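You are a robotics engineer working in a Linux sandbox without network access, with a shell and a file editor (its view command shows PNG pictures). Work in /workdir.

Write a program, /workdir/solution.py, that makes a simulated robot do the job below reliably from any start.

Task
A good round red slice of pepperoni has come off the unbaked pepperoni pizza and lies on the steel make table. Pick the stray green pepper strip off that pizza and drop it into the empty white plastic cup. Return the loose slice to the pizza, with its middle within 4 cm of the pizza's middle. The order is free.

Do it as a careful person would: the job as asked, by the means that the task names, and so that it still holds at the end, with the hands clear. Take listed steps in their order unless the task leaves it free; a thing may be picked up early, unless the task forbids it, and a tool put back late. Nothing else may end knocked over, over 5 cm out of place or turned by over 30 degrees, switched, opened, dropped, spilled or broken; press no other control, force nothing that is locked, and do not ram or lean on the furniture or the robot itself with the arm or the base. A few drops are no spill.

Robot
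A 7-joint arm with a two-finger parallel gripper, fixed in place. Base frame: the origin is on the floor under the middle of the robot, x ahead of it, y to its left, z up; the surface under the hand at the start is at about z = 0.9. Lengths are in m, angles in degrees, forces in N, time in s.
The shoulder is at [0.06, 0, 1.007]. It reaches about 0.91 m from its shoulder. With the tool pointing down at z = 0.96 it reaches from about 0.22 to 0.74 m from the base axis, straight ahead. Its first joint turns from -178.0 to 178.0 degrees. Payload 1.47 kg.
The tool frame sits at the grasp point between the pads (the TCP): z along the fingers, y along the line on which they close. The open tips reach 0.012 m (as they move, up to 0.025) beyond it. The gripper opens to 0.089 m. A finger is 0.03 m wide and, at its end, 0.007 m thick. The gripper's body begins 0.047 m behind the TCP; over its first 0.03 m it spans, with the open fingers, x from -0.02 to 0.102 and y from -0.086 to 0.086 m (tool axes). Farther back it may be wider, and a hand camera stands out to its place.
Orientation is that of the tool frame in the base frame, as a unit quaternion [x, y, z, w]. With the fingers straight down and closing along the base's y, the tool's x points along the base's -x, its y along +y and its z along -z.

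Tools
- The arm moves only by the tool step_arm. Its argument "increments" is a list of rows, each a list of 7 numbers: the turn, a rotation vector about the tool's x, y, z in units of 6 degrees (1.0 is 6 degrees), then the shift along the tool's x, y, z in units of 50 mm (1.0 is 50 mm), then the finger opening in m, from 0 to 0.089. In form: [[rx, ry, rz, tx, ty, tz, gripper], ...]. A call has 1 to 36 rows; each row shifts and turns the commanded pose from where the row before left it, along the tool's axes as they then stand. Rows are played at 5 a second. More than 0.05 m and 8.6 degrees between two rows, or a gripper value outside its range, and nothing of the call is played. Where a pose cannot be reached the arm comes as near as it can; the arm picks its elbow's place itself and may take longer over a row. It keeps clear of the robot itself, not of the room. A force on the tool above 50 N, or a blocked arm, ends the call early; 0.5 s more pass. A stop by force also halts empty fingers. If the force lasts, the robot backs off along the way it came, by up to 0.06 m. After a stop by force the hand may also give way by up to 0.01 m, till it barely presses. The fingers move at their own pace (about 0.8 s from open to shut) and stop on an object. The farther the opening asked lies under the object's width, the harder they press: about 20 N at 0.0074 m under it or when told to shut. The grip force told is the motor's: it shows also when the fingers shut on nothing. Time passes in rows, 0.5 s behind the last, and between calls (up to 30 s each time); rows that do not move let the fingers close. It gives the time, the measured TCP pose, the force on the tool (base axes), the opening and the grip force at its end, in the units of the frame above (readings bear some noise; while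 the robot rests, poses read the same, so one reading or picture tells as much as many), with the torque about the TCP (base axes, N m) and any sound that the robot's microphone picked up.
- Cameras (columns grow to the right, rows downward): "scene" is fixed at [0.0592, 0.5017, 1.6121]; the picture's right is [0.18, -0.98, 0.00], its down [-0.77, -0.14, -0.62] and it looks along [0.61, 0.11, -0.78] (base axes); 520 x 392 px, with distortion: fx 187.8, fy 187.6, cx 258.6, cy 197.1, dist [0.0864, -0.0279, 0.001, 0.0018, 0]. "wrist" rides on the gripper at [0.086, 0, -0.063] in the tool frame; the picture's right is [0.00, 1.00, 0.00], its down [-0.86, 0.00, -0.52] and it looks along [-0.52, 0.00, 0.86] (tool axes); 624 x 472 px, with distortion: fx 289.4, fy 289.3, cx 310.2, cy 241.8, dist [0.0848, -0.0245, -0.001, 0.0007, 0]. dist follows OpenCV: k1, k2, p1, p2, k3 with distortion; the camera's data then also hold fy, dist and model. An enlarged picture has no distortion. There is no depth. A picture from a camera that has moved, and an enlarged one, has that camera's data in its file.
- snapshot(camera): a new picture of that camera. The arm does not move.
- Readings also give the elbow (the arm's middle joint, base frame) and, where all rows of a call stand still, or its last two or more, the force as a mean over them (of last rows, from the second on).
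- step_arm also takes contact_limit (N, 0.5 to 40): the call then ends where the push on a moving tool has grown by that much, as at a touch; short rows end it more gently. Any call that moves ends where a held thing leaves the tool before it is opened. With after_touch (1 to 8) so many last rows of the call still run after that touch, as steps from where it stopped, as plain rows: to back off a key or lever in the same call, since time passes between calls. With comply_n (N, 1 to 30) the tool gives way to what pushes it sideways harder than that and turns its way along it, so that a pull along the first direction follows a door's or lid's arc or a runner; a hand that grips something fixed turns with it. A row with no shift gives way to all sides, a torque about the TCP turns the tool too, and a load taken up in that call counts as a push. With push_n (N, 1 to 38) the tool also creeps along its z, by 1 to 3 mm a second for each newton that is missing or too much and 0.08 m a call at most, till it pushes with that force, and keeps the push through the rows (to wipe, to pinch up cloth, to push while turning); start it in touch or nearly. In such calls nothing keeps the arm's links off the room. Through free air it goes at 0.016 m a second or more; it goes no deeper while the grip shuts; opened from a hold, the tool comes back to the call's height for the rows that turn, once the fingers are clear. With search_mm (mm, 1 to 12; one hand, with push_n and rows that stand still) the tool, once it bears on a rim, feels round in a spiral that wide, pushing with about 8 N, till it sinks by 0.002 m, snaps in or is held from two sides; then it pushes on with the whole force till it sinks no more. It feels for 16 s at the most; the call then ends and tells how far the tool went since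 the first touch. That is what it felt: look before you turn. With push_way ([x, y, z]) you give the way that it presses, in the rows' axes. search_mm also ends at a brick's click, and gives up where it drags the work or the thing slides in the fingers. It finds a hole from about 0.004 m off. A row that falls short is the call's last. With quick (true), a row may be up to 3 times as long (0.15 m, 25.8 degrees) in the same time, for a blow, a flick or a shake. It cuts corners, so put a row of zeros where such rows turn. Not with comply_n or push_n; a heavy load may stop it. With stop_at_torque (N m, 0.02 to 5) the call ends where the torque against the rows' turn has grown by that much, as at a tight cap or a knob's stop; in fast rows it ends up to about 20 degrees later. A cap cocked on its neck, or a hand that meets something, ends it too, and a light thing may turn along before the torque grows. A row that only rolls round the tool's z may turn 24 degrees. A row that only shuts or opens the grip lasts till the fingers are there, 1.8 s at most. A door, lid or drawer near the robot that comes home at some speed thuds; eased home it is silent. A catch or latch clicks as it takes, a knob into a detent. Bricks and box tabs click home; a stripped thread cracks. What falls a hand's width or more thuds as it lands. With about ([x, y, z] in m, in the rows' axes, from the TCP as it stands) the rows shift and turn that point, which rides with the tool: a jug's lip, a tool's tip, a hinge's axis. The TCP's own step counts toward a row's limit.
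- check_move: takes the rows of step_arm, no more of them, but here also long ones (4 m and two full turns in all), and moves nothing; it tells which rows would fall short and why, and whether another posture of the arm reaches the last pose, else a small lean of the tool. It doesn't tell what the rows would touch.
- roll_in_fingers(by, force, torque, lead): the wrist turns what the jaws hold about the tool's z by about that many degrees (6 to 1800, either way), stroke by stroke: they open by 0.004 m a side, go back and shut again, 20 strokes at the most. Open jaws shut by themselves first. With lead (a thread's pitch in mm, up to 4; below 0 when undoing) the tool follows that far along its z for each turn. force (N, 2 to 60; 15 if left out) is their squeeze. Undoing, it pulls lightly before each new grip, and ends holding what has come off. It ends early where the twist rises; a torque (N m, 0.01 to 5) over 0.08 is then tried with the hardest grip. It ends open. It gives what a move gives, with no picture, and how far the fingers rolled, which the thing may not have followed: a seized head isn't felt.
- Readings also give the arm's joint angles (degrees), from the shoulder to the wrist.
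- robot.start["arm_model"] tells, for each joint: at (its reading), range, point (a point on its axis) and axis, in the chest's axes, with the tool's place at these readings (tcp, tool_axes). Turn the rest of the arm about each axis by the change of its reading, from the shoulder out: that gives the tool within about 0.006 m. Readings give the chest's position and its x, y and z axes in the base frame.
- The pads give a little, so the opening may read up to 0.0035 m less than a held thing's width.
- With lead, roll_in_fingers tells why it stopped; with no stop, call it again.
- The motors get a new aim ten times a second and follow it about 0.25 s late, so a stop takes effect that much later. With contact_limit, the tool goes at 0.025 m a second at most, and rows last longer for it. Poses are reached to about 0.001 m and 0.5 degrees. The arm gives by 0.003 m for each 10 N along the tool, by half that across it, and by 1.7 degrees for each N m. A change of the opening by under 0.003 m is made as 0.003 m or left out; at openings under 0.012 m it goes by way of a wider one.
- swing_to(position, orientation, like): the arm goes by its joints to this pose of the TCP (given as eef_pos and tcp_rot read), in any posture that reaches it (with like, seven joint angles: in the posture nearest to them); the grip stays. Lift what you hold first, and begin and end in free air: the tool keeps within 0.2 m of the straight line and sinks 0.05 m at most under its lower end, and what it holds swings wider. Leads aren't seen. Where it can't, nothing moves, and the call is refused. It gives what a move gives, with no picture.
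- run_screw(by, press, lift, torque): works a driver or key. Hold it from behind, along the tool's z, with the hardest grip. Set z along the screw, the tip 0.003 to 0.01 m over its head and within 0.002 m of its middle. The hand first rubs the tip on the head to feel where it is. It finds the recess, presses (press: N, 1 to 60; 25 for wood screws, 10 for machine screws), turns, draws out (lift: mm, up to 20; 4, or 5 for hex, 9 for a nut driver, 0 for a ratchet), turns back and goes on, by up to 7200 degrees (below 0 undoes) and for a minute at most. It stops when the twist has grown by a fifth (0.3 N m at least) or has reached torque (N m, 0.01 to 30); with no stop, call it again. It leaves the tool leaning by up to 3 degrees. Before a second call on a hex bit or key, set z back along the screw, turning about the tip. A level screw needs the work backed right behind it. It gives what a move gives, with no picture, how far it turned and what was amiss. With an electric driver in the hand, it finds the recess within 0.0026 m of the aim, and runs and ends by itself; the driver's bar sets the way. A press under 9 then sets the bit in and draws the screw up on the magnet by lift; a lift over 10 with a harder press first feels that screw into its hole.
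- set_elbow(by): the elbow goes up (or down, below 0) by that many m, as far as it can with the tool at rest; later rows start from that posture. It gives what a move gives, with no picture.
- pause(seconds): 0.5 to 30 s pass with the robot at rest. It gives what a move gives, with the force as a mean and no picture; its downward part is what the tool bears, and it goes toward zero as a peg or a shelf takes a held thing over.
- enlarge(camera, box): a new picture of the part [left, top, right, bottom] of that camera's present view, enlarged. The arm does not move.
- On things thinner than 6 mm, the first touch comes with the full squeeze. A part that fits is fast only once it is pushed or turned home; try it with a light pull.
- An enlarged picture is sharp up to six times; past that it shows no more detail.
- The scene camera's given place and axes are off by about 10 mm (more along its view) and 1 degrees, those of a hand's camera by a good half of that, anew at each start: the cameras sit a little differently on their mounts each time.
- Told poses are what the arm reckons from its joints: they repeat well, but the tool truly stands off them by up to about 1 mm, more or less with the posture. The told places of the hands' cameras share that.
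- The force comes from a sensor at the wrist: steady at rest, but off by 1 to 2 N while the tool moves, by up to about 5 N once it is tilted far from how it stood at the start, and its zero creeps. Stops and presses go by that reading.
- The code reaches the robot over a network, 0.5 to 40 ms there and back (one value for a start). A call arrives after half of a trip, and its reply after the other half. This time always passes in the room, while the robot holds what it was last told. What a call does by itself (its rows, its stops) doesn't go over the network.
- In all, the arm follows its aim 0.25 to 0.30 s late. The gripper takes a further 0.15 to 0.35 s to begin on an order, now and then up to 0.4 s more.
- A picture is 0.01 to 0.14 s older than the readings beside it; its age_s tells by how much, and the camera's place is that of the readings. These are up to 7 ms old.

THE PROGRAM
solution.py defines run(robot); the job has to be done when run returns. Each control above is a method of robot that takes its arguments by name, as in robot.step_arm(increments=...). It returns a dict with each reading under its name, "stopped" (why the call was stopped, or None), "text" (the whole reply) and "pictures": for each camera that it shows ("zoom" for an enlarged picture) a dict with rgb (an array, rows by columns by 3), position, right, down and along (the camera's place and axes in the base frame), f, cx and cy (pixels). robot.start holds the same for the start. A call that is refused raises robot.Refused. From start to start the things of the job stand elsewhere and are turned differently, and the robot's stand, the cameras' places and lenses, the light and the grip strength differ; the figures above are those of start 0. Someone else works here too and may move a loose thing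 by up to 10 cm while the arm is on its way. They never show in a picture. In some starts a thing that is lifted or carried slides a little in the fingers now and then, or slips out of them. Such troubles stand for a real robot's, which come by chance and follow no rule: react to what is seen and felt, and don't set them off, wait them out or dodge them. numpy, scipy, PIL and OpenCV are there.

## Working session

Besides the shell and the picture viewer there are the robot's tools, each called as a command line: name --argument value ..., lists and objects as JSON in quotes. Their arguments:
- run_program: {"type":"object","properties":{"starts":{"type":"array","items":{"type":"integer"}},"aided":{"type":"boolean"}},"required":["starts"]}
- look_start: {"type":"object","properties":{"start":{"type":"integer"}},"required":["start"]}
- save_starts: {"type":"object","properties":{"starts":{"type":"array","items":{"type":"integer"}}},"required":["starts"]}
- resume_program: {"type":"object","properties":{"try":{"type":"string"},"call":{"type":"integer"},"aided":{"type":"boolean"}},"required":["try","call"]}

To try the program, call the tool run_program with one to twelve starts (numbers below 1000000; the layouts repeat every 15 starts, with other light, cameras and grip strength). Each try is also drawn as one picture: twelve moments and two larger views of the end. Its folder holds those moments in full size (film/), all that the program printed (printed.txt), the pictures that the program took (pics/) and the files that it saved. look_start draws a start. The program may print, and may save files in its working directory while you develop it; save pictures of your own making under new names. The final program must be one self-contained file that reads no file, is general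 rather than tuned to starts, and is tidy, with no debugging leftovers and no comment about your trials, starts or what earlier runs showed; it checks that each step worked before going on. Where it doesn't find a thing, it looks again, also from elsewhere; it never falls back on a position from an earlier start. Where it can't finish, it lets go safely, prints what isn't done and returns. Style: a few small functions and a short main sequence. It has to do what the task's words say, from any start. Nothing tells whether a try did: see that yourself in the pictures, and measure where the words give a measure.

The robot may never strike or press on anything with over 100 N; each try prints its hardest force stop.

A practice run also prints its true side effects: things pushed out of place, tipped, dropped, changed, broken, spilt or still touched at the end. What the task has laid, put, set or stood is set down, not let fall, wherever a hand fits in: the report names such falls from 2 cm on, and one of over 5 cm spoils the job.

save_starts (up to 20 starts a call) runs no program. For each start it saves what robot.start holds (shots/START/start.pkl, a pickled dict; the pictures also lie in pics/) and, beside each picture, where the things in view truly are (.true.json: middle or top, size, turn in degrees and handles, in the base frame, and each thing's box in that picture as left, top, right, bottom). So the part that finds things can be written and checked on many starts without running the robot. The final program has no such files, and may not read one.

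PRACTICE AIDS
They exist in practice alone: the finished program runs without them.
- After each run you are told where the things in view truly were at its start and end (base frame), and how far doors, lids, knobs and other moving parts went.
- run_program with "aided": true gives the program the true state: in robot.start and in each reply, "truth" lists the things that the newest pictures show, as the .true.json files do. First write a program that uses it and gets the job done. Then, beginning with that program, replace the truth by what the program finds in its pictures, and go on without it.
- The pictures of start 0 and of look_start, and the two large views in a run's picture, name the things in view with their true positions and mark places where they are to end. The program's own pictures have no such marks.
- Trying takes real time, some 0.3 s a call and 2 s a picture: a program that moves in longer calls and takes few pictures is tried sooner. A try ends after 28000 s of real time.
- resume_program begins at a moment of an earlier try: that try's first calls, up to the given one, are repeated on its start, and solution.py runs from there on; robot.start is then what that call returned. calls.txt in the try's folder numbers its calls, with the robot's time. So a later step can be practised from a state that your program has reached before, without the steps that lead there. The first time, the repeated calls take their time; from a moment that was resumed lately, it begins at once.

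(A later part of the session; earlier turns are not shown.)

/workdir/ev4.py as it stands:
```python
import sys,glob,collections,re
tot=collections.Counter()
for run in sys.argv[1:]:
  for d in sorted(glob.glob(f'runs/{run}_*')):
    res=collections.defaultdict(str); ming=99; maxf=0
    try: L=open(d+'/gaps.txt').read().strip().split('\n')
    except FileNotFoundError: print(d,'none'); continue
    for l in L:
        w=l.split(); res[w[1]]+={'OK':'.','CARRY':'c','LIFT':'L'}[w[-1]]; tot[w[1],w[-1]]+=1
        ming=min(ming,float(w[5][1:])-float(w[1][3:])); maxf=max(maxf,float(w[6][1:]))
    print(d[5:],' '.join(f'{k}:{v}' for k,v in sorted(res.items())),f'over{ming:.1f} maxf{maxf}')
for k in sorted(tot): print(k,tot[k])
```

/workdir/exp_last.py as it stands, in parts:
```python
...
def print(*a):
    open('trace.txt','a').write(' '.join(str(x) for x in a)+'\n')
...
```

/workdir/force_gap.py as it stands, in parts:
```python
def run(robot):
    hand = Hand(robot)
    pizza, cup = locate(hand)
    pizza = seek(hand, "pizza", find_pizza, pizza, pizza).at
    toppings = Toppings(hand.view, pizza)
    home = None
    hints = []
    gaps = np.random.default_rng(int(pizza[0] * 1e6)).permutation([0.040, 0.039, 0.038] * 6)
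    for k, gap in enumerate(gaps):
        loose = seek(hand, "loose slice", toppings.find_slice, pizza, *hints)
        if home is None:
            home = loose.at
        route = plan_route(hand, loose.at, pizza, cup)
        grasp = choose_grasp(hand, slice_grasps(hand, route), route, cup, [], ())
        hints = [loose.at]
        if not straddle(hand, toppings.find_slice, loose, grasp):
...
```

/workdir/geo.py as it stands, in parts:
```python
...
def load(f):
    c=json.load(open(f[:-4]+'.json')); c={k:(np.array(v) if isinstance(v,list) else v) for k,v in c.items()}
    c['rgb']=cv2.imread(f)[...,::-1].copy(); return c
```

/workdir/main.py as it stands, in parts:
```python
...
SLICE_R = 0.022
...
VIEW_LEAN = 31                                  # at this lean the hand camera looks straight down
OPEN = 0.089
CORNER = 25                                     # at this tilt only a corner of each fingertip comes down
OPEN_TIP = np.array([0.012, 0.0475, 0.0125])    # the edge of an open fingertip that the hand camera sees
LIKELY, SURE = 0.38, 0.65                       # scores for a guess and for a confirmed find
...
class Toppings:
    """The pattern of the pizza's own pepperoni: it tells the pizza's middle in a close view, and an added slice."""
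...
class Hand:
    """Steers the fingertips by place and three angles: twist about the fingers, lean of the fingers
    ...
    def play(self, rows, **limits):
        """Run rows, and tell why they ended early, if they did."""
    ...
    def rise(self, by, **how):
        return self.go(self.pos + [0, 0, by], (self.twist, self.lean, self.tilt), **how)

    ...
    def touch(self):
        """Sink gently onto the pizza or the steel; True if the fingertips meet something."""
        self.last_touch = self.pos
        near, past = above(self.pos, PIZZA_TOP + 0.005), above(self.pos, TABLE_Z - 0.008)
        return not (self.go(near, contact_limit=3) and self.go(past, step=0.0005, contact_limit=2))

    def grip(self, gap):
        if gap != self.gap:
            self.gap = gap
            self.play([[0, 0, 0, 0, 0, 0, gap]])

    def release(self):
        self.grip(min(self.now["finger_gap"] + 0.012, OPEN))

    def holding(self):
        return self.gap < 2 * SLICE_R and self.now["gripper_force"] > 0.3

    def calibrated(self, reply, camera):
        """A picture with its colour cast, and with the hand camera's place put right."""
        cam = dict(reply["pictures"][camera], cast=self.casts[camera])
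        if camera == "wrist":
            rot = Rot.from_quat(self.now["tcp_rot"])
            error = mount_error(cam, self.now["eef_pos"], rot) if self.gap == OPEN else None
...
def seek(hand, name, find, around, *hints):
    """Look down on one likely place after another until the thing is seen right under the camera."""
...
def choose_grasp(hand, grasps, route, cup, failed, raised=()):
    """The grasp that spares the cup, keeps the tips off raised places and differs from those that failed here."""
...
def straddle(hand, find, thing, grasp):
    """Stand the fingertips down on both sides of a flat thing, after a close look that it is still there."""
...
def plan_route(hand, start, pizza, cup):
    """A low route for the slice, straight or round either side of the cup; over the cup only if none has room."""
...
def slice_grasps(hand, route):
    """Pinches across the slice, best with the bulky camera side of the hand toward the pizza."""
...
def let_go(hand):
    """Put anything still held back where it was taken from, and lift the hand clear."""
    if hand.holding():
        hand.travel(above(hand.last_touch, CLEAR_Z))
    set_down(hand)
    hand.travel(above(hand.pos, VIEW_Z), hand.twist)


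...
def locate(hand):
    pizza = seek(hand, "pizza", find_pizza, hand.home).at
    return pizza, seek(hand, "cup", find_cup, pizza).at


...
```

run_program --starts '[222,226,224]'

```text
start 222: the program ran to its end; ended at 1220 s after 585 calls; force stops 0; side effects: none; picture: runs/037_start222/film.png
truly, at the start (base frame, m): green pepper strip middle [0.224, 0.377, 0.916], turned -51.0 degrees; cheese cup middle [0.539, 0.125, 0.945], turned -133.0 degrees; pepperoni slice middle [0.461, 0.248, 0.901], turned 127.0 degrees; unbaked pepperoni pizza middle [0.228, 0.451, 0.909], turned 20.0 degrees; pizza screen middle [0.228, 0.451, 0.902], turned -45.0 degrees
truly, at the end (base frame, m): green pepper strip middle [0.224, 0.377, 0.916], turned -51.0 degrees; cheese cup middle [0.539, 0.125, 0.945], turned -133.0 degrees; pepperoni slice middle [0.441, 0.224, 0.901], turned 126.0 degrees; unbaked pepperoni pizza middle [0.228, 0.451, 0.909], turned 20.0 degrees; takeaway wing box lid middle [0.65, -0.015, 0.958], turned to -0.0 degrees (shut 0.0, open 150.0); takeaway wing box middle [0.651, -0.014, 0.92], turned -45.0 degrees; pizza screen middle [0.228, 0.451, 0.902], turned -45.0 degrees; infrared thermometer middle [0.537, 0.529, 0.916], turned 155.0 degrees; infrared thermometer button middle [0.546, 0.548, 0.935], slid to -0.0 (shut 0.0, open 0.002); make table right drawer middle [0.29, 0.361, 0.764], slid to 0.0 (shut 0.0, open 0.343)
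truly, parts that move: make table right drawer slides from 0 (shut) to 343 (open) mm: 0 at the start, 0 to 0 on the way, 0 at the end; infrared thermometer button slides from 0 (shut) to 2 (open) mm: -0 at the start, -0 to -0 on the way, -0 at the end; takeaway wing box lid turns from 0 (shut) to 150 (open) degrees: -0 at the start, -0 to -0 on the way, -0 at the end; ticket print button slides from 0 (shut) to 2 (open) mm: -0 at the start, -0 to -0 on the way, -0 at the end; pizza box lid turns from 0 (shut) to 115 (open) degrees: -0 at the start, -0 to -0 on the way, -0 at the end

start 226: the program ran to its end; ended at 1239 s after 581 calls; force stops 0; side effects: none; picture: runs/037_start226/film.png
truly, at the start (base frame, m): green pepper strip middle [0.355, 0.387, 0.916], turned -51.0 degrees; cheese cup middle [0.686, 0.263, 0.945], turned 14.0 degrees; pepperoni slice middle [0.568, 0.316, 0.901], turned 143.0 degrees; unbaked pepperoni pizza middle [0.358, 0.462, 0.909], turned 20.0 degrees
truly, at the end (base frame, m): green pepper strip middle [0.355, 0.387, 0.916], turned -51.0 degrees; cheese cup middle [0.686, 0.263, 0.945], turned 14.0 degrees; pepperoni slice middle [0.566, 0.315, 0.901], turned 157.0 degrees; unbaked pepperoni pizza middle [0.358, 0.462, 0.909], turned 20.0 degrees; infrared thermometer middle [0.668, 0.54, 0.916], turned 155.0 degrees; infrared thermometer button middle [0.676, 0.559, 0.935], slid to -0.0 (shut 0.0, open 0.002); pizza screen middle [0.358, 0.462, 0.902], turned -45.0 degrees; takeaway wing box lid middle [0.72, 0.056, 0.958], turned to -0.0 degrees (shut 0.0, open 150.0); takeaway wing box middle [0.721, 0.057, 0.92], turned -45.0 degrees; ticket print button middle [0.926, 0.445, 0.966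], slid to -0.0 (shut 0.0, open 0.002)
truly, parts that move: make table right drawer slides from 0 (shut) to 343 (open) mm: 0 at the start, 0 to 0 on the way, 0 at the end; infrared thermometer button slides from 0 (shut) to 2 (open) mm: -0 at the start, -0 to -0 on the way, -0 at the end; takeaway wing box lid turns from 0 (shut) to 150 (open) degrees: -0 at the start, -0 to -0 on the way, -0 at the end; ticket print button slides from 0 (shut) to 2 (open) mm: -0 at the start, -0 to -0 on the way, -0 at the end

start 224: the program ran to its end; ended at 1270 s after 611 calls; force stops 0; side effects: none; picture: runs/037_start224/film.png
truly, at the start (base frame, m): green pepper strip middle [0.261, 0.459, 0.916], turned -51.0 degrees; cheese cup middle [0.582, 0.185, 0.945], turned 78.0 degrees; pepperoni slice middle [0.396, 0.163, 0.901], turned -81.0 degrees; unbaked pepperoni pizza middle [0.264, 0.533, 0.909], turned 20.0 degrees; pizza screen middle [0.264, 0.533, 0.902], turned -45.0 degrees
truly, at the end (base frame, m): green pepper strip middle [0.261, 0.459, 0.916], turned -51.0 degrees; cheese cup middle [0.582, 0.185, 0.945], turned 78.0 degrees; pepperoni slice middle [0.395, 0.162, 0.901], turned -88.0 degrees; unbaked pepperoni pizza middle [0.264, 0.533, 0.909], turned 20.0 degrees; takeaway wing box lid middle [0.685, 0.02, 0.958], turned to -0.0 degrees (shut 0.0, open 150.0); takeaway wing box middle [0.686, 0.021, 0.92], turned -45.0 degrees; make table right drawer middle [0.326, 0.397, 0.764], slid to 0.0 (shut 0.0, open 0.343); pizza screen middle [0.264, 0.533, 0.902], turned -45.0 degrees
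truly, parts that move: make table right drawer slides from 0 (shut) to 343 (open) mm: 0 at the start, 0 to 0 on the way, 0 at the end; infrared thermometer button slides from 0 (shut) to 2 (open) mm: -0 at the start, -0 to -0 on the way, -0 at the end; takeaway wing box lid turns from 0 (shut) to 150 (open) degrees: -0 at the start, -0 to -0 on the way, -0 at the end
```

```bash
cd /workdir && for s in 222 226 224; do echo == $s; python3 - $s <<'E'
import sys,re
t=open(f'runs/037_start{sys.argv[1]}/gaps.txt').read().replace('\n     lift',' >>').split('\n')
print('air', ' '.join(l.split()[1]+'/'+l.split()[2] for l in t if l.startswith('air')))
print('steel', ' '.join('/'.join(l.split()[1:5]) for l in t if l.startswith('steel')))
if sys.argv[1]!='224':
    for l in sorted((l for l in t if l.startswith('slice')),key=lambda l:l[:8]): print(l[5:])
else:
    for l in sorted((l for l in t if l.startswith('slice')),key=lambda l:l[:8]): print(l[5:8],l.split()[1],l.split()[4],l.split()[-1],end='; ')
E
done
```

```text
== 222
air t1.1/g40.0 t1.4/g40.0 t1.5/g40.0 t1.1/g40.0 t1.1/g40.0 t1.1/g40.0 t1.1/g40.0 t1.1/g40.0 t1.3/g40.0 t1.1/g40.0
steel t1.1/g40.0/f0.3/Fz2.9 t1.1/g40.0/f0.1/Fz2.7 t1.1/g40.0/f0.0/Fz2.4 t1.3/g40.4/f0.7/Fz2.8 t1.1/g40.0/f0.3/Fz2.5 t1.2/g40.4/f1.2/Fz3.0 t1.9/g40.0/f0.0/Fz2.7 t1.1/g40.4/f1.2/Fz3.1 t1.2/g40.4/f0.3/Fz3.1 t1.7/g40.0/f0.1/Fz3.0
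0.0 t1.9 g35.6 f13.9 Fz4.1 > g41.2 f0.5 Fz0.9 L >> g40.8 f1.6 held
0.0 t1.1 g38.8 f6.0 Fz3.8 > g40.8 f0.2 Fz1.2 L >> g40.0 f0.0 LOST
0.0 t1.2 g40.8 f1.1 Fz2.4 > g40.8 f1.9 Fz2.5 >> g40.4 f1.2 held
0.0 t1.3 g40.4 f1.6 Fz2.6 > g40.4 f0.9 Fz2.7 >> g40.8 f1.4 held
0.0 t1.1 g37.6 f13.9 Fz3.2 > g40.8 f0.3 Fz0.6 L >> g40.8 f1.1 held
0.0 t1.9 g40.4 f0.2 Fz2.6 > g40.4 f1.0 Fz2.6 >> g40.8 f1.8 held
0.0 t1.1 g40.4 f1.4 Fz2.7 > g40.4 f1.9 Fz2.8 >> g40.4 f1.2 held
0.0 t1.1 g40.8 f1.6 Fz2.4 > g40.8 f1.7 Fz2.6 >> g40.0 f0.2 LOST
0.6 t1.2 g40.0 f1.3 Fz1.9 > g40.0 f1.3 Fz2.4 >> g40.0 f0.6 held
0.6 t1.1 g40.4 f1.4 Fz2.1 > g40.4 f1.8 Fz2.0 >> g40.0 f0.0 LOST
0.6 t1.1 g40.8 f1.2 Fz2.4 > g40.8 f1.3 Fz2.3 >> g40.0 f0.0 LOST
0.6 t1.1 g40.4 f1.2 Fz2.2 > g40.4 f1.7 Fz2.4 >> g40.4 f0.8 held
0.6 t1.3 g40.4 f1.8 Fz2.1 > g40.4 f1.3 Fz2.1 >> g40.4 f0.9 held
0.6 t1.1 g40.0 f0.8 Fz1.1 > g40.0 f1.2 Fz1.4 >> g40.0 f1.4 held
0.6 t1.3 g40.4 f1.7 Fz2.2 > g40.4 f1.1 Fz2.3 >> g40.4 f0.8 held
0.6 t1.1 g40.4 f1.6 Fz2.1 > g40.4 f1.0 Fz1.9 >> g40.4 f1.2 held
1.2 t1.1 g40.4 f1.0 Fz1.1 > g40.4 f1.5 Fz1.4 >> g40.4 f1.4 held
1.2 t1.1 g40.4 f1.8 Fz0.6 > g40.4 f1.2 Fz0.7 >> g40.0 f0.1 LOST
1.2 t1.2 g40.4 f1.5 Fz0.4 > g40.4 f1.2 Fz0.9 >> g40.0 f0.1 LOST
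1.2 t1.1 g40.4 f1.3 Fz1.3 > g40.4 f1.0 Fz1.4 >> g40.4 f1.5 held
1.2 t1.1 g36.8 f2.8 Fz1.2 > g36.8 f2.4 Fz1.5 >> g36.8 f1.9 held
1.2 t1.2 g40.0 f0.9 Fz0.7 > g40.4 f0.8 Fz1.1 >> g40.4 f0.8 held
1.2 t1.1 g40.4 f1.7 Fz0.7 > g40.4 f1.5 Fz0.9 >> g40.4 f1.3 held
1.2 t1.1 g40.4 f0.9 Fz1.0 > g40.4 f1.1 Fz1.0 >> g40.4 f0.9 held
== 226
air t1.2/g40.0 t1.1/g40.0 t1.2/g40.0 t1.2/g40.0 t1.2/g40.0 t1.2/g40.0 t1.2/g40.0 t1.1/g40.0 t1.4/g40.0 t1.2/g40.0
steel t1.2/g40.0/f0.3/Fz2.5 t1.3/g40.0/f0.2/Fz2.7 t1.2/g40.0/f0.4/Fz2.6 t1.8/g40.0/f0.1/Fz2.7 t1.2/g40.3/f0.9/Fz2.8 t1.1/g38.0/f1.0/Fz2.5 t1.1/g40.0/f0.1/Fz2.8 t1.1/g40.0/f0.4/Fz2.9 t1.2/g40.0/f0.0/Fz2.9 t1.2/g40.0/f0.9/Fz2.7
0.0 t1.3 g40.9 f2.2 Fz2.8 > g40.9 f2.2 Fz3.0 >> g40.9 f1.9 held
0.0 t1.2 g40.3 f1.8 Fz2.9 > g40.3 f1.5 Fz2.9 >> g40.0 f0.4 held
0.0 t1.1 g40.3 f1.9 Fz3.5 > g40.3 f1.9 Fz2.9 >> g40.0 f1.4 held
0.0 t1.8 g39.1 f1.6 Fz2.9 L > g39.1 f0.9 Fz0.8 >> g39.1 f0.9 held
0.0 t1.1 g40.3 f1.1 Fz2.9 > g40.3 f1.8 Fz2.7 >> g40.0 f0.9 held
0.0 t1.1 g40.3 f1.0 Fz2.6 > g40.3 f0.9 Fz2.5 >> g40.0 f0.0 LOST
0.0 t1.2 g40.9 f2.1 Fz2.6 > g40.9 f2.1 Fz2.5 >> g40.0 f0.0 LOST
0.0 t2.1 g40.9 f0.9 Fz2.9 > g40.3 f0.7 Fz3.0 >> g40.9 f1.0 held
0.6 t1.2 g39.7 f4.8 Fz2.0 > g40.3 f1.2 Fz1.2 L >> g40.0 f1.1 held
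0.6 t1.2 g40.3 f2.0 Fz2.3 > g40.3 f1.0 Fz2.6 >> g40.3 f1.3 held
0.6 t1.3 g40.3 f1.4 Fz1.7 > g40.3 f0.9 Fz1.8 >> g40.3 f1.0 held
0.6 t2.3 g40.0 f0.1 Fz1.9 > g40.9 f1.3 Fz2.4 L >> g40.3 f0.5 held
0.6 t1.2 g40.0 f1.5 Fz1.6 > g40.0 f1.6 Fz2.3 >> g40.0 f0.8 held
0.6 t1.2 g40.9 f1.7 Fz2.2 > g40.9 f1.9 Fz2.1 >> g40.3 f1.5 held
0.6 t1.2 g40.3 f1.2 Fz2.5 > g40.3 f1.4 Fz2.5 >> g40.3 f1.1 held
0.6 t1.2 g40.3 f1.6 Fz1.9 > g40.3 f1.3 Fz2.1 >> g39.7 f0.1 LOST
1.2 t1.2 g38.0 f13.3 Fz0.9 > g40.9 f0.7 Fz1.6 L >> g40.9 f0.3 LOST
1.2 t1.2 g37.7 f15.1 Fz1.3 > g40.3 f1.4 Fz1.5 L >> g40.3 f0.7 held
1.2 t1.4 g34.8 f13.1 Fz2.8 > g37.7 f3.2 Fz1.7 L >> g40.0 f0.0 LOST
1.2 t1.4 g40.0 f1.6 Fz1.4 > g40.0 f0.9 Fz1.8 >> g40.0 f1.1 held
1.2 t1.2 g40.3 f0.9 Fz1.3 > g40.3 f0.4 Fz1.5 >> g40.3 f0.1 LOST
1.2 t1.4 g40.3 f0.7 Fz1.2 > g40.3 f1.1 Fz1.4 >> g40.0 f0.1 LOST
1.2 t1.2 g40.3 f1.0 Fz1.4 > g40.3 f1.4 Fz1.5 >> g40.3 f1.2 held
1.2 t1.2 g40.3 f1.1 Fz1.1 > g40.3 f1.0 Fz1.6 >> g40.3 f1.2 held
== 224
air t1.2/g40.0 t1.1/g40.0 t1.2/g40.0 t1.1/g40.0 t1.6/g40.0 t1.1/g40.0 t1.2/g40.0 t1.2/g40.0 t1.1/g40.0 t1.2/g40.0
steel t2.2/g39.5/f0.0/Fz3.5 t1.1/g40.0/f0.3/Fz3.2 t1.2/g39.5/f0.2/Fz2.9 t1.2/g39.5/f0.0/Fz3.4 t1.7/g39.5/f0.1/Fz3.5 t1.8/g40.0/f0.0/Fz3.1 t1.1/g40.0/f0.1/Fz3.1 t1.2/g40.3/f0.8/Fz2.9 t1.2/g40.3/f1.3/Fz2.8 t1.3/g40.0/f0.1/Fz2.6
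0.0 t1.2 Fz3.5 held; 0.0 t1.2 Fz3.5 held; 0.0 t1.1 Fz2.7 held; 0.0 t1.1 Fz2.3 held; 0.0 t1.1 Fz3.1 held; 0.0 t1.1 Fz3.2 held; 0.0 t1.4 Fz2.3 held; 0.0 t1.1 Fz3.0 held; 0.6 t1.1 Fz2.3 held; 0.6 t1.1 Fz2.4 held; 0.6 t1.3 Fz2.4 held; 0.6 t1.1 Fz2.1 held; 0.6 t1.1 Fz2.3 held; 0.6 t1.2 Fz2.2 held; 0.6 t1.4 Fz2.0 held; 0.6 t1.2 Fz2.6 held; 1.2 t1.1 Fz1.1 held; 1.2 t1.1 Fz1.2 held; 1.2 t1.1 Fz1.2 held; 1.2 t1.1 Fz0.9 held; 1.2 t1.2 Fz1.2 held; 1.2 t1.4 Fz0.6 held; 1.2 t1.6 Fz1.9 held; 1.2 t1.2 Fz1.1 held; 
```

```bash
cd /workdir && python3 - <<'E'
s=open('main.py').read()
old='''    def holding(self):
        return self.gap < 2 * SLICE_R and self.now["gripper_force"] > 0.3
'''
new='''    def holding(self):
        """Whether the fingers press on something; a faint reading is taken again, as the pinches are light."""
        if self.gap > 2 * SLICE_R:
            return False
        if self.now["gripper_force"] < FAINT:
            self.now = self.robot.pause(seconds=0.5)
        return self.now["gripper_force"] > FAINT
'''
assert old in s
s=s.replace(old,new)
s=s.replace('''OPEN = 0.089
''','''OPEN = 0.089
FAINT = 0.35                                    # empty fingers read less grip force than this
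''')
open('main.py','w').write(s)
s=open('force_gap.py').read()
s=s.replace('permutation([0.040, 0.039, 0.038] * 6)','permutation([0.039] * 40)')
open('force_gap3.py','w').write(s)
E
cat main.py force_gap3.py > solution.py
```

```text
(no output)
```

run_program --starts '[200,203,209,222,226,227]'

```text
start 200: the program ran to its end; ended at 1932 s after 885 calls; force stops 0; side effects: none; picture: runs/038_start200/film.png
truly, at the start (base frame, m): green pepper strip middle [0.218, 0.453, 0.916], turned -51.0 degrees; cheese cup middle [0.619, 0.282, 0.945], turned -111.0 degrees; pepperoni slice middle [0.463, 0.149, 0.901], turned 114.0 degrees; unbaked pepperoni pizza middle [0.222, 0.528, 0.909], turned 20.0 degrees
truly, at the end (base frame, m): green pepper strip middle [0.218, 0.453, 0.916], turned -51.0 degrees; cheese cup middle [0.619, 0.282, 0.945], turned -111.0 degrees; pepperoni slice middle [0.461, 0.149, 0.901], turned 106.0 degrees; unbaked pepperoni pizza middle [0.222, 0.528, 0.909], turned 20.0 degrees; takeaway wing box lid middle [0.72, -0.015, 0.958], turned to -0.0 degrees (shut 0.0, open 150.0); takeaway wing box middle [0.721, -0.014, 0.92], turned -45.0 degrees
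truly, parts that move: make table right drawer slides from 0 (shut) to 343 (open) mm: 0 at the start, 0 to 0 on the way, 0 at the end; infrared thermometer button slides from 0 (shut) to 2 (open) mm: -0 at the start, -0 to -0 on the way, -0 at the end; takeaway wing box lid turns from 0 (shut) to 150 (open) degrees: -0 at the start, -0 to -0 on the way, -0 at the end; ticket print button slides from 0 (shut) to 2 (open) mm: -0 at the start, -0 to -0 on the way, -0 at the end

start 203: the program ran to its end; ended at 1869 s after 880 calls; force stops 0; side effects: none; picture: runs/038_start203/film.png
truly, at the start (base frame, m): green pepper strip middle [0.257, 0.344, 0.916], turned -51.0 degrees; cheese cup middle [0.675, 0.222, 0.945], turned -18.0 degrees; pepperoni slice middle [0.496, 0.085, 0.901], turned 110.0 degrees; unbaked pepperoni pizza middle [0.261, 0.418, 0.909], turned 20.0 degrees; takeaway wing box lid middle [0.65, -0.015, 0.958], turned to -0.0 degrees (shut 0.0, open 150.0); takeaway wing box middle [0.651, -0.014, 0.92], turned -45.0 degrees
truly, at the end (base frame, m): green pepper strip middle [0.257, 0.344, 0.916], turned -51.0 degrees; cheese cup middle [0.675, 0.222, 0.945], turned -18.0 degrees; pepperoni slice middle [0.495, 0.083, 0.901], turned 131.0 degrees; unbaked pepperoni pizza middle [0.261, 0.418, 0.909], turned 20.0 degrees; takeaway wing box lid middle [0.65, -0.015, 0.958], turned to -0.0 degrees (shut 0.0, open 150.0); takeaway wing box middle [0.651, -0.014, 0.92], turned -45.0 degrees
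truly, parts that move: takeaway wing box lid turns from 0 (shut) to 150 (open) degrees: -0 at the start, -0 to -0 on the way, -0 at the end; make table right drawer slides from 0 (shut) to 343 (open) mm: 0 at the start, 0 to 0 on the way, 0 at the end; infrared thermometer button slides from 0 (shut) to 2 (open) mm: -0 at the start, -0 to -0 on the way, -0 at the end; ticket printer lid turns from 0 (shut) to 88 (open) degrees: -0 at the start, -0 to -0 on the way, -0 at the end

start 209: the program ran to its end; ended at 1711 s after 846 calls; force stops 0; side effects: pepperoni broken; picture: runs/038_start209/film.png
truly, at the start (base frame, m): green pepper strip middle [0.261, 0.459, 0.916], turned -51.0 degrees; cheese cup middle [0.582, 0.185, 0.945], turned 78.0 degrees; pepperoni slice middle [0.396, 0.163, 0.901], turned -81.0 degrees; unbaked pepperoni pizza middle [0.264, 0.533, 0.909], turned 20.0 degrees
truly, at the end (base frame, m): green pepper strip middle [0.261, 0.459, 0.916], turned -51.0 degrees; cheese cup middle [0.582, 0.185, 0.945], turned 78.0 degrees; pepperoni slice middle [0.394, 0.165, 0.901], turned -88.0 degrees; unbaked pepperoni pizza middle [0.264, 0.533, 0.909], turned 20.0 degrees; takeaway wing box lid middle [0.685, 0.021, 0.958], turned to -0.0 degrees (shut 0.0, open 150.0); takeaway wing box middle [0.686, 0.021, 0.92], turned -45.0 degrees; make table right drawer middle [0.326, 0.397, 0.764], slid to 0.0 (shut 0.0, open 0.343); pizza screen middle [0.264, 0.533, 0.902], turned -45.0 degrees
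truly, parts that move: make table right drawer slides from 0 (shut) to 343 (open) mm: 0 at the start, 0 to 0 on the way, 0 at the end; infrared thermometer button slides from 0 (shut) to 2 (open) mm: -0 at the start, -0 to -0 on the way, -0 at the end; takeaway wing box lid turns from 0 (shut) to 150 (open) degrees: -0 at the start, -0 to -0 on the way, -0 at the end; ticket print button slides from 0 (shut) to 2 (open) mm: -0 at the start, -0 to -0 on the way, -0 at the end

start 222: the program ran to its end; ended at 1760 s after 854 calls; force stops 0; side effects: none; picture: runs/038_start222/film.png
truly, at the start (base frame, m): green pepper strip middle [0.224, 0.377, 0.916], turned -51.0 degrees; cheese cup middle [0.539, 0.125, 0.945], turned -133.0 degrees; pepperoni slice middle [0.461, 0.248, 0.901], turned 127.0 degrees; unbaked pepperoni pizza middle [0.228, 0.451, 0.909], turned 20.0 degrees; pizza screen middle [0.228, 0.451, 0.902], turned -45.0 degrees
truly, at the end (base frame, m): green pepper strip middle [0.224, 0.377, 0.916], turned -51.0 degrees; cheese cup middle [0.539, 0.125, 0.945], turned -133.0 degrees; pepperoni slice middle [0.46, 0.245, 0.901], turned 127.0 degrees; unbaked pepperoni pizza middle [0.228, 0.451, 0.909], turned 20.0 degrees; takeaway wing box lid middle [0.65, -0.015, 0.958], turned to -0.0 degrees (shut 0.0, open 150.0); infrared thermometer middle [0.537, 0.529, 0.916], turned 155.0 degrees; infrared thermometer button middle [0.546, 0.548, 0.935], slid to -0.0 (shut 0.0, open 0.002); pizza screen middle [0.228, 0.451, 0.902], turned -45.0 degrees; takeaway wing box middle [0.651, -0.014, 0.92], turned -45.0 degrees; make table right drawer middle [0.29, 0.361, 0.764], slid to 0.0 (shut 0.0, open 0.343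); ticket print button middle [0.855, 0.375, 0.966], slid to -0.0 (shut 0.0, open 0.002)
truly, parts that move: make table right drawer slides from 0 (shut) to 343 (open) mm: 0 at the start, 0 to 0 on the way, 0 at the end; infrared thermometer button slides from 0 (shut) to 2 (open) mm: -0 at the start, -0 to -0 on the way, -0 at the end; takeaway wing box lid turns from 0 (shut) to 150 (open) degrees: -0 at the start, -0 to -0 on the way, -0 at the end; ticket print button slides from 0 (shut) to 2 (open) mm: -0 at the start, -0 to -0 on the way, -0 at the end; pizza box lid turns from 0 (shut) to 115 (open) degrees: -0 at the start, -0 to -0 on the way, -0 at the end

start 226: the program ran to its end; ended at 1928 s after 879 calls; force stops 0; side effects: none; picture: runs/038_start226/film.png
truly, at the start (base frame, m): green pepper strip middle [0.355, 0.387, 0.916], turned -51.0 degrees; cheese cup middle [0.686, 0.263, 0.945], turned 14.0 degrees; pepperoni slice middle [0.568, 0.316, 0.901], turned 143.0 degrees; unbaked pepperoni pizza middle [0.358, 0.462, 0.909], turned 20.0 degrees
truly, at the end (base frame, m): green pepper strip middle [0.355, 0.387, 0.916], turned -51.0 degrees; cheese cup middle [0.686, 0.263, 0.945], turned 14.0 degrees; pepperoni slice middle [0.567, 0.32, 0.901], turned 157.0 degrees; unbaked pepperoni pizza middle [0.358, 0.462, 0.909], turned 20.0 degrees; infrared thermometer middle [0.668, 0.54, 0.916], turned 155.0 degrees; infrared thermometer button middle [0.676, 0.559, 0.935], slid to -0.0 (shut 0.0, open 0.002); pizza screen middle [0.358, 0.462, 0.902], turned -45.0 degrees; takeaway wing box lid middle [0.72, 0.056, 0.958], turned to -0.0 degrees (shut 0.0, open 150.0); takeaway wing box middle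 [0.721, 0.057, 0.92], turned -45.0 degrees; ticket print button middle [0.926, 0.445, 0.966], slid to -0.0 (shut 0.0, open 0.002)
truly, parts that move: make table right drawer slides from 0 (shut) to 343 (open) mm: 0 at the start, 0 to 0 on the way, 0 at the end; infrared thermometer button slides from 0 (shut) to 2 (open) mm: -0 at the start, -0 to -0 on the way, -0 at the end; takeaway wing box lid turns from 0 (shut) to 150 (open) degrees: -0 at the start, -0 to -0 on the way, -0 at the end; ticket print button slides from 0 (shut) to 2 (open) mm: -0 at the start, -0 to -0 on the way, -0 at the end

start 227: the program ran to its end; ended at 1915 s after 858 calls; force stops 0; side effects: none; picture: runs/038_start227/film.png
truly, at the start (base frame, m): green pepper strip middle [0.324, 0.348, 0.916], turned -51.0 degrees; cheese cup middle [0.622, 0.27, 0.945], turned 151.0 degrees; pepperoni slice middle [0.571, 0.142, 0.901], turned 23.0 degrees; unbaked pepperoni pizza middle [0.327, 0.422, 0.909], turned 20.0 degrees; pizza screen middle [0.327, 0.422, 0.902], turned -45.0 degrees; takeaway wing box lid middle [0.685, 0.021, 0.958], turned to -0.0 degrees (shut 0.0, open 150.0)
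truly, at the end (base frame, m): green pepper strip middle [0.324, 0.348, 0.916], turned -51.0 degrees; cheese cup middle [0.622, 0.27, 0.945], turned 151.0 degrees; pepperoni slice middle [0.561, 0.146, 0.901], turned 23.0 degrees; unbaked pepperoni pizza middle [0.327, 0.422, 0.909], turned 20.0 degrees; takeaway wing box lid middle [0.685, 0.021, 0.958], turned to -0.0 degrees (shut 0.0, open 150.0); takeaway wing box middle [0.686, 0.021, 0.92], turned -45.0 degrees; infrared thermometer middle [0.636, 0.5, 0.916], turned 155.0 degrees; pizza screen middle [0.327, 0.422, 0.902], turned -45.0 degrees; infrared thermometer button middle [0.645, 0.519, 0.935], slid to -0.0 (shut 0.0, open 0.002); ticket print button middle [0.89, 0.41, 0.966], slid to -0.0 (shut 0.0, open 0.002)
truly, parts that move: takeaway wing box lid turns from 0 (shut) to 150 (open) degrees: -0 at the start, -0 to -0 on the way, -0 at the end; make table right drawer slides from 0 (shut) to 343 (open) mm: 0 at the start, 0 to 0 on the way, 0 at the end; infrared thermometer button slides from 0 (shut) to 2 (open) mm: -0 at the start, -0 to -0 on the way, -0 at the end; ticket print button slides from 0 (shut) to 2 (open) mm: -0 at the start, -0 to -0 on the way, -0 at the end
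```

```bash
cd /workdir; python3 ev4.py 038; python3 - <<'E'
for s in (209,):
    for l in open(f'runs/038_start{s}/gaps.txt'):
        w=l.replace('|','').split(); print(w[0],' '.join(w[4:]).replace('Fz','z').replace('lift','>').replace('end','>'))
E
```

```text
038_start200 gap39.0:.........L..............L............... over-5.4 maxf15.4
038_start203 gap39.0:....c.c.c..Lc......c...c..ccc.c..c...... over0.2 maxf3.6
038_start209 gap39.0:.c.LcL.L...L.L.c...L.cL.c.LLcLLLLcc.L... over0.2 maxf2.3
038_start222 gap39.0:.LL.LL.LL..L.cc...L...LLc..L..LLc..Lc... over-5.8 maxf19.5
038_start226 gap39.0:................LL..L.........c.L....L.. over-4.2 maxf17.1
038_start227 gap39.0:cLLL.LcL...L....c..L..LL...L.L..c...L.cL over-4.9 maxf10.0
('gap39.0', 'CARRY') 30
('gap39.0', 'LIFT') 49
('gap39.0', 'OK') 161
0 g39.6 f0.3 z0.8 L > g39.6 f0.5 z-0.2 > g39.6 f0.4 z0.0 OK
1 g39.6 f2.2 z3.6 > g39.2 f0.5 z-0.1 > g38.9 f0.1 z-0.1 CARRY
2 g39.6 f1.1 z3.0 > g39.6 f1.7 z-0.3 > g39.6 f1.3 z0.1 OK
3 g39.6 f1.5 z3.2 > g39.2 f0.3 z-0.2 > g39.2 f0.2 z-0.2 LIFT
4 g39.6 f1.7 z3.1 > g39.6 f0.8 z-0.3 > g38.9 f0.0 z-0.1 CARRY
5 g39.6 f1.5 z2.9 > g38.9 f0.0 z-0.2 > g38.9 f0.1 z-0.3 LIFT
6 g39.6 f1.6 z2.8 > g39.2 f0.8 z-0.5 > g39.2 f0.4 z-0.4 OK
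7 g39.6 f1.4 z2.7 > g38.9 f0.0 z-0.5 > g38.9 f0.1 z-0.7 LIFT
8 g39.6 f1.4 z3.6 > g39.2 f0.5 z-0.6 > g39.2 f0.8 z-0.3 OK
9 g39.6 f1.4 z2.8 > g39.2 f0.8 z-0.5 > g39.2 f0.4 z-0.5 OK
10 g39.6 f1.6 z3.1 > g39.2 f1.4 z-0.2 > g39.2 f1.0 z-0.3 OK
11 g39.6 f1.8 z2.9 > g38.9 f0.0 z-0.4 > g38.9 f0.1 z-0.3 LIFT
12 g39.6 f1.3 z2.7 > g39.6 f1.2 z-0.5 > g39.6 f1.7 z-0.3 OK
13 g39.6 f2.0 z2.6 > g39.2 f0.1 z-0.5 > g39.2 f0.3 z-0.2 LIFT
14 g39.6 f1.2 z2.8 > g39.6 f1.5 z-0.5 > g39.6 f1.6 z0.0 OK
15 g39.6 f1.6 z3.0 > g39.6 f1.0 z-0.5 > g38.9 f0.1 z-0.2 CARRY
16 g39.6 f1.9 z2.9 > g39.2 f0.7 z-0.1 > g39.6 f1.1 z0.0 OK
17 g39.6 f1.4 z3.4 > g39.6 f1.9 z0.1 > g39.6 f1.0 z0.0 OK
18 g39.6 f1.7 z3.3 > g39.6 f1.1 z-0.1 > g39.6 f1.0 z-0.1 OK
19 g39.2 f1.8 z2.5 > g38.5 f0.0 z-0.3 > g38.5 f0.1 z-0.2 LIFT
20 g39.6 f1.7 z2.9 > g39.6 f1.4 z-0.3 > g39.6 f0.8 z-0.2 OK
21 g39.2 f1.8 z2.8 > g38.9 f0.6 z-0.4 > g38.5 f0.1 z-0.3 CARRY
22 g39.6 f2.0 z3.0 > g38.9 f0.1 z-0.2 > g38.9 f0.0 z-0.3 LIFT
23 g39.6 f2.3 z2.9 > g39.2 f0.9 z-0.2 > g39.2 f0.8 z-0.2 OK
24 g39.6 f1.9 z2.3 > g39.2 f1.0 z-0.2 > g38.9 f0.1 z-0.3 CARRY
25 g39.6 f1.4 z3.3 > g39.6 f1.8 z0.0 > g39.6 f0.9 z-0.2 OK
26 g39.6 f1.3 z3.1 > g38.9 f0.1 z-0.2 > g38.9 f0.1 z-0.1 LIFT
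27 g39.6 f1.8 z3.2 > g38.9 f0.0 z-0.1 > g38.9 f0.1 z-0.2 LIFT
28 g39.6 f1.5 z2.7 > g39.6 f1.2 z-0.6 > g38.9 f0.1 z-0.1 CARRY
29 g39.2 f1.1 z2.3 > g38.9 f0.0 z-0.5 > g38.9 f0.2 z-0.5 LIFT
30 g39.6 f1.5 z2.7 > g39.2 f0.0 z-0.8 > g38.9 f0.1 z-0.9 LIFT
31 g39.6 f1.1 z2.5 > g38.9 f0.2 z-0.6 > g38.9 f0.1 z-0.7 LIFT
32 g39.6 f1.7 z2.6 > g38.9 f0.1 z-0.6 > g38.9 f0.2 z-0.5 LIFT
33 g39.6 f1.7 z2.1 > g39.6 f1.2 z-0.5 > g38.9 f0.0 z-0.7 CARRY
34 g39.6 f1.9 z2.8 > g39.6 f1.0 z-0.8 > g38.9 f0.1 z-0.8 CARRY
35 g39.2 f0.8 z2.6 > g39.2 f0.9 z-0.5 > g39.2 f0.4 z-0.4 OK
36 g39.6 f2.0 z2.5 > g38.9 f0.2 z-0.6 > g38.9 f0.0 z-0.6 LIFT
37 g39.6 f1.5 z2.5 > g39.6 f1.7 z-0.9 > g39.6 f1.3 z-0.6 OK
38 g39.6 f1.0 z2.4 > g39.6 f0.9 z-0.9 > g39.6 f1.8 z-0.8 OK
39 g39.6 f1.2 z2.5 > g39.6 f1.3 z-0.7 > g39.6 f1.4 z-0.8 OK
```

```bash
cd /workdir && cat > force_fine.py <<'E'


def run(robot):
    import time
    hand = Hand(robot)
    pizza, cup = locate(hand)
    pizza = seek(hand, "pizza", find_pizza, pizza, pizza).at
    toppings = Toppings(hand.view, pizza)
    loose = seek(hand, "loose slice", toppings.find_slice, pizza)
    r = robot.check_move(increments=[[0, 0, 0, 0, 0, 0, 0.05]])
    print(sorted(r.keys()))
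    for k in range(16):
        loose = seek(hand, "loose slice", toppings.find_slice, pizza, loose.at)
        route = plan_route(hand, loose.at, pizza, cup)
        grasp = choose_grasp(hand, slice_grasps(hand, route), route, cup, [], ())
        if not straddle(hand, toppings.find_slice, loose, grasp): continue
        hand.gap = 0.040
        t = hand.now["clock"]
        hand.rise(0.0001)
        n = hand.now
        out = [f"{n['clock']-t:.2f}:{n['finger_gap']*1000:.1f}/{n['gripper_force']}"]
        for _ in range(16):
            time.sleep(0.02)
            n = robot.enlarge(camera="wrist", box=[300, 300, 340, 340])
            out.append(f"{n['clock']-t:.2f}:{n['finger_gap']*1000:.1f}/{n['gripper_force']}")
        open("gaps.txt", "a").write(" ".join(out) + "\n")
        hand.now = robot.pause(seconds=0.5)
        hand.release()
    let_go(hand)
E
sed -i 's/n = robot.enlarge(camera="wrist", box=\[300, 300, 340, 340\])/n = robot.snapshot(camera="wrist")/' force_fine.py
cat main.py force_fine.py > solution.py
```

```text
(no output)
```

run_program --starts '[222]'

```text
start 222: the program crashed; ended at 41 s after 23 calls; force stops 0; side effects: pepperoni is still touched; picture: runs/039_start222/film.png
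truly, at the start (base frame, m): green pepper strip middle [0.224, 0.377, 0.916], turned -51.0 degrees; cheese cup middle [0.539, 0.125, 0.945], turned -133.0 degrees; pepperoni slice middle [0.461, 0.248, 0.901], turned 127.0 degrees; unbaked pepperoni pizza middle [0.228, 0.451, 0.909], turned 20.0 degrees; pizza screen middle [0.228, 0.451, 0.902], turned -45.0 degrees
truly, at the end (base frame, m): green pepper strip middle [0.224, 0.377, 0.916], turned -51.0 degrees; cheese cup middle [0.539, 0.125, 0.945], turned -133.0 degrees; pepperoni slice middle [0.46, 0.246, 0.901], turned 127.0 degrees; unbaked pepperoni pizza middle [0.228, 0.451, 0.909], turned 20.0 degrees; make table right drawer middle [0.29, 0.361, 0.764], slid to 0.0 (shut 0.0, open 0.343); infrared thermometer middle [0.537, 0.529, 0.916], turned 155.0 degrees; pizza screen middle [0.228, 0.451, 0.902], turned -45.0 degrees; takeaway wing box middle [0.651, -0.014, 0.92], turned -45.0 degrees; takeaway wing box lid middle [0.65, -0.015, 0.958], turned to -0.0 degrees (shut 0.0, open 150.0); ticket print button middle [0.855, 0.375, 0.966], slid to -0.0 (shut 0.0, open 0.002); pizza box lid middle [0.561, 0.206, 0.509], turned to -0.0 degrees (shut 0.0, open 115.0)
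truly, parts that move: make table right drawer slides from 0 (shut) to 343 (open) mm: 0 at the start, 0 to 0 on the way, 0 at the end; infrared thermometer button slides from 0 (shut) to 2 (open) mm: -0 at the start, -0 to -0 on the way, -0 at the end; takeaway wing box lid turns from 0 (shut) to 150 (open) degrees: -0 at the start, -0 to -0 on the way, -0 at the end; ticket print button slides from 0 (shut) to 2 (open) mm: -0 at the start, -0 to -0 on the way, -0 at the end; pizza box lid turns from 0 (shut) to 115 (open) degrees: -0 at the start, -0 to -0 on the way, -0 at the end
['every row is in reach', 'pictures', 'stopped', 'text']
Traceback (most recent call last):
  File "solution.py", line 681, in run
    out.append(f"{n['clock']-t:.2f}:{n['finger_gap']*1000:.1f}/{n['gripper_force']}")
                  ~^^^^^^^^^
KeyError: 'clock'
```

```bash
cd /workdir && python3 - <<'E'
s=open('force_fine.py').read()
a=s.index('        out = ['); b=s.index('        hand.now = robot.pause')
s=s[:a]+'''        ims = []
        for _ in range(14):
            time.sleep(0.04)
            ims.append(robot.snapshot(camera="wrist")["pictures"]["wrist"]["rgb"][230:400, 200:424].copy())
        np.save(f"seq{k:02d}.npy", np.array(ims))
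        m = robot.pause(seconds=0.5)
        open("gaps.txt", "a").write(f"{k} {n['clock']-t:.2f}:{n['finger_gap']*1000:.1f}/{n['gripper_force']} {m['clock']-t:.2f}:{m['finger_gap']*1000:.1f}/{m['gripper_force']} Fz{m['force'][2]} {m['stopped']}\\n")
'''+s[b:]
s=s.replace('''    r = robot.check_move(increments=[[0, 0, 0, 0, 0, 0, 0.05]])
    print(sorted(r.keys()))
''','')
open('force_fine.py','w').write(s)
E
cat main.py force_fine.py > solution.py
```

```text
(no output)
```

run_program --starts '[222]'

```text
start 222: the program ran to its end; ended at 559 s after 491 calls; force stops 0; side effects: none; picture: runs/040_start222/film.png
truly, at the start (base frame, m): green pepper strip middle [0.224, 0.377, 0.916], turned -51.0 degrees; cheese cup middle [0.539, 0.125, 0.945], turned -133.0 degrees; pepperoni slice middle [0.461, 0.248, 0.901], turned 127.0 degrees; unbaked pepperoni pizza middle [0.228, 0.451, 0.909], turned 20.0 degrees; pizza screen middle [0.228, 0.451, 0.902], turned -45.0 degrees
truly, at the end (base frame, m): green pepper strip middle [0.224, 0.377, 0.916], turned -51.0 degrees; cheese cup middle [0.539, 0.125, 0.945], turned -133.0 degrees; pepperoni slice middle [0.45, 0.237, 0.901], turned 125.0 degrees; unbaked pepperoni pizza middle [0.228, 0.451, 0.909], turned 20.0 degrees; takeaway wing box lid middle [0.65, -0.015, 0.958], turned to -0.0 degrees (shut 0.0, open 150.0); infrared thermometer middle [0.537, 0.529, 0.916], turned 155.0 degrees; infrared thermometer button middle [0.546, 0.548, 0.935], slid to -0.0 (shut 0.0, open 0.002); pizza screen middle [0.228, 0.451, 0.902], turned -45.0 degrees; takeaway wing box middle [0.651, -0.014, 0.92], turned -45.0 degrees; make table right drawer middle [0.29, 0.361,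 0.764], slid to 0.0 (shut 0.0, open 0.343)
truly, parts that move: make table right drawer slides from 0 (shut) to 343 (open) mm: 0 at the start, 0 to 0 on the way, 0 at the end; infrared thermometer button slides from 0 (shut) to 2 (open) mm: -0 at the start, -0 to -0 on the way, -0 at the end; takeaway wing box lid turns from 0 (shut) to 150 (open) degrees: -0 at the start, -0 to -0 on the way, -0 at the end; ticket print button slides from 0 (shut) to 2 (open) mm: -0 at the start, -0 to -0 on the way, -0 at the end; pizza box lid turns from 0 (shut) to 115 (open) degrees: -0 at the start, -0 to -0 on the way, -0 at the end
```

```bash
cd /workdir && cat runs/040_start222/gaps.txt; grep -n "" runs/040_start222/calls.txt | sed -n 20,40p | awk '{printf "%s ",$2}'; python3 - <<'E'
import numpy as np,cv2,glob
fs=sorted(glob.glob('runs/040_start222/seq*.npy'))
a=np.load(fs[0]); cv2.imwrite('sheet.png',cv2.resize(np.hstack([a[0],a[-1]])[...,::-1],None,fx=2,fy=2))
E
```

```text
0 1.20:34.4/10.9 3.10:40.4/1.7 Fz3.6 None
1 1.30:36.0/15.4 3.10:40.4/0.4 Fz2.8 None
2 1.20:40.8/1.9 3.00:40.8/1.2 Fz2.6 None
3 1.30:40.4/1.8 3.10:40.4/1.3 Fz2.7 None
4 1.30:40.4/1.7 3.10:40.4/1.5 Fz2.5 None
5 1.20:40.8/1.7 3.00:40.8/1.7 Fz2.8 None
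6 1.30:40.4/1.6 3.10:40.4/2.1 Fz2.9 None
7 1.20:40.8/1.8 3.00:40.8/1.6 Fz3.0 None
8 1.20:40.4/1.5 3.00:40.4/1.7 Fz2.5 None
9 1.30:40.4/1.5 3.10:40.4/2.1 Fz2.6 None
10 1.30:40.4/1.5 3.00:40.4/1.8 Fz2.7 None
11 1.20:38.8/2.7 3.00:38.4/1.8 Fz2.3 None
12 1.30:40.8/2.4 3.10:40.8/2.1 Fz2.9 None
13 1.30:40.4/1.9 3.10:40.4/1.3 Fz2.7 None
14 1.20:38.4/5.0 3.10:39.2/2.1 Fz2.2 None
15 1.30:40.4/1.5 3.10:40.4/1.6 Fz2.4 None
38.6 39.8 39.9 40.0 40.0 40.1 40.1 40.2 40.2 40.3 40.4 40.4 40.5 40.5 40.6 40.7 41.7 42.7 43.8 45.1 49.0 
```

View /workdir/sheet.png

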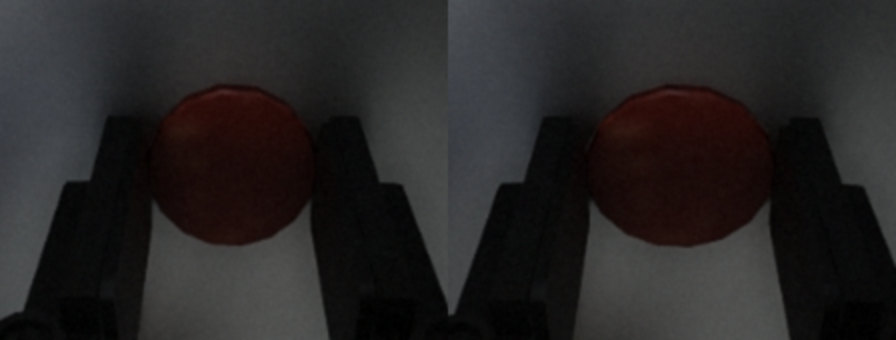

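```bash
cd /workdir && python3 - <<'E'
import numpy as np,cv2,glob
for f in sorted(glob.glob('runs/040_start222/seq*.npy')):
    a=np.load(f).astype(float); out=[]
    for im in a:
        row=im[150:166].mean(axis=(0,2)); mid=row[105:125].mean(); th=(mid+row.min())/2
        w=np.clip((row[60:170]-row.min())/(mid-row.min()),0,1)
        out.append(w.sum())
    print(f[-6:-4],' '.join(f'{o:.0f}' for o in out))
E
```

```text
00 90 89 89 89 92 101 102 102 102 102 102 100 99 98
01 92 91 90 89 89 88 88 88 88 91 100 101 100 100
02 102 102 102 102 102 102 102 102 102 102 102 102 102 102
03 102 102 101 101 102 101 101 101 101 102 102 102 102 102
04 102 102 102 102 102 102 102 102 102 102 102 102 102 102
05 102 102 102 102 102 102 102 102 102 102 102 102 102 102
06 102 102 102 102 102 102 102 102 102 102 102 102 102 102
07 103 103 103 103 103 103 103 103 102 103 103 103 103 103
08 103 103 103 103 103 103 103 103 103 103 103 103 103 103
09 103 103 103 103 103 103 103 103 103 103 103 103 103 103
10 104 103 104 103 103 103 103 103 103 103 103 103 103 103
11 101 101 101 101 101 101 101 101 101 101 101 101 101 101
12 105 105 105 105 105 105 105 105 105 105 105 105 105 105
13 109 109 108 108 108 108 108 108 108 108 109 108 108 108
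14 105 104 104 103 107 110 110 110 110 110 110 110 110 109
15 109 108 109 109 109 109 109 109 109 109 108 108 109 109
```

```bash
cd /workdir && cat > force_kick.py <<'E'

VARIANTS = {"52>40": [0.052, 0.040], "47>40": [0.047, 0.040], "60>40": [0.060, 0.040], "52>41": [0.052, 0.041],
            "52>42": [0.052, 0.042], "ramp": [0.052, 0.049, 0.046, 0.043, 0.040], "52>39": [0.052, 0.039]}
def run(robot):
    hand = Hand(robot)
    pizza, cup = locate(hand)
    pizza = seek(hand, "pizza", find_pizza, pizza, pizza).at
    toppings = Toppings(hand.view, pizza)
    loose = seek(hand, "loose slice", toppings.find_slice, pizza)
    rng = np.random.default_rng(1)
    for k in range(6):
        loose = seek(hand, "loose slice", toppings.find_slice, pizza, loose.at)
        route = plan_route(hand, loose.at, pizza, cup)
        grasp = choose_grasp(hand, slice_grasps(hand, route), route, cup, [], ())
        if not straddle(hand, toppings.find_slice, loose, grasp): continue
        for name in rng.permutation(list(VARIANTS) * 5):
            first, *rest = VARIANTS[name]
            hand.grip(first)
            hand.touch() if False else None
            t = hand.now["clock"]
            hand.gap = rest[-1]
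            hand.play([[0, 0, 0, 0, 0, 0, g] for g in rest]); n = hand.now
            hand.play([[0, 0, 0, 0, 0, 0, hand.gap]]); m = hand.now
            open("gaps.txt", "a").write(f"{name} {hand.gap*1000:.1f} {n['clock']-t:.1f} {n['finger_gap']*1000:.1f} {n['gripper_force']} {int(bool(n['stopped']))} {m['finger_gap']*1000:.1f} {m['gripper_force']} {int(bool(m['stopped']))} {m['force'][2]}\n")
        hand.release()
    let_go(hand)
E
cat main.py force_kick.py > solution.py
cat > ev5.py <<'E'
import sys,glob,collections,numpy as np
for d in sorted(glob.glob(f'runs/{sys.argv[1]}_*')):
    res=collections.defaultdict(str); F=collections.defaultdict(list)
    for l in open(d+'/gaps.txt'):
        name,*w=l.split(); g,t,g1,f1,s1,g2,f2,s2,fz=map(float,w)
        kick=s1 or s2 or min(g1,g2)<g-0.9 or max(f1,f2)>4.5 or g2>g+2.5
        res[name]+='K' if kick else '.'; F[name].append(f2)
    print(d)
    for k in sorted(res): print('  ',k,res[k],res[k].count('K'),'f%.1f'%np.median(F[k]))
E
```

```text
(no output)
```

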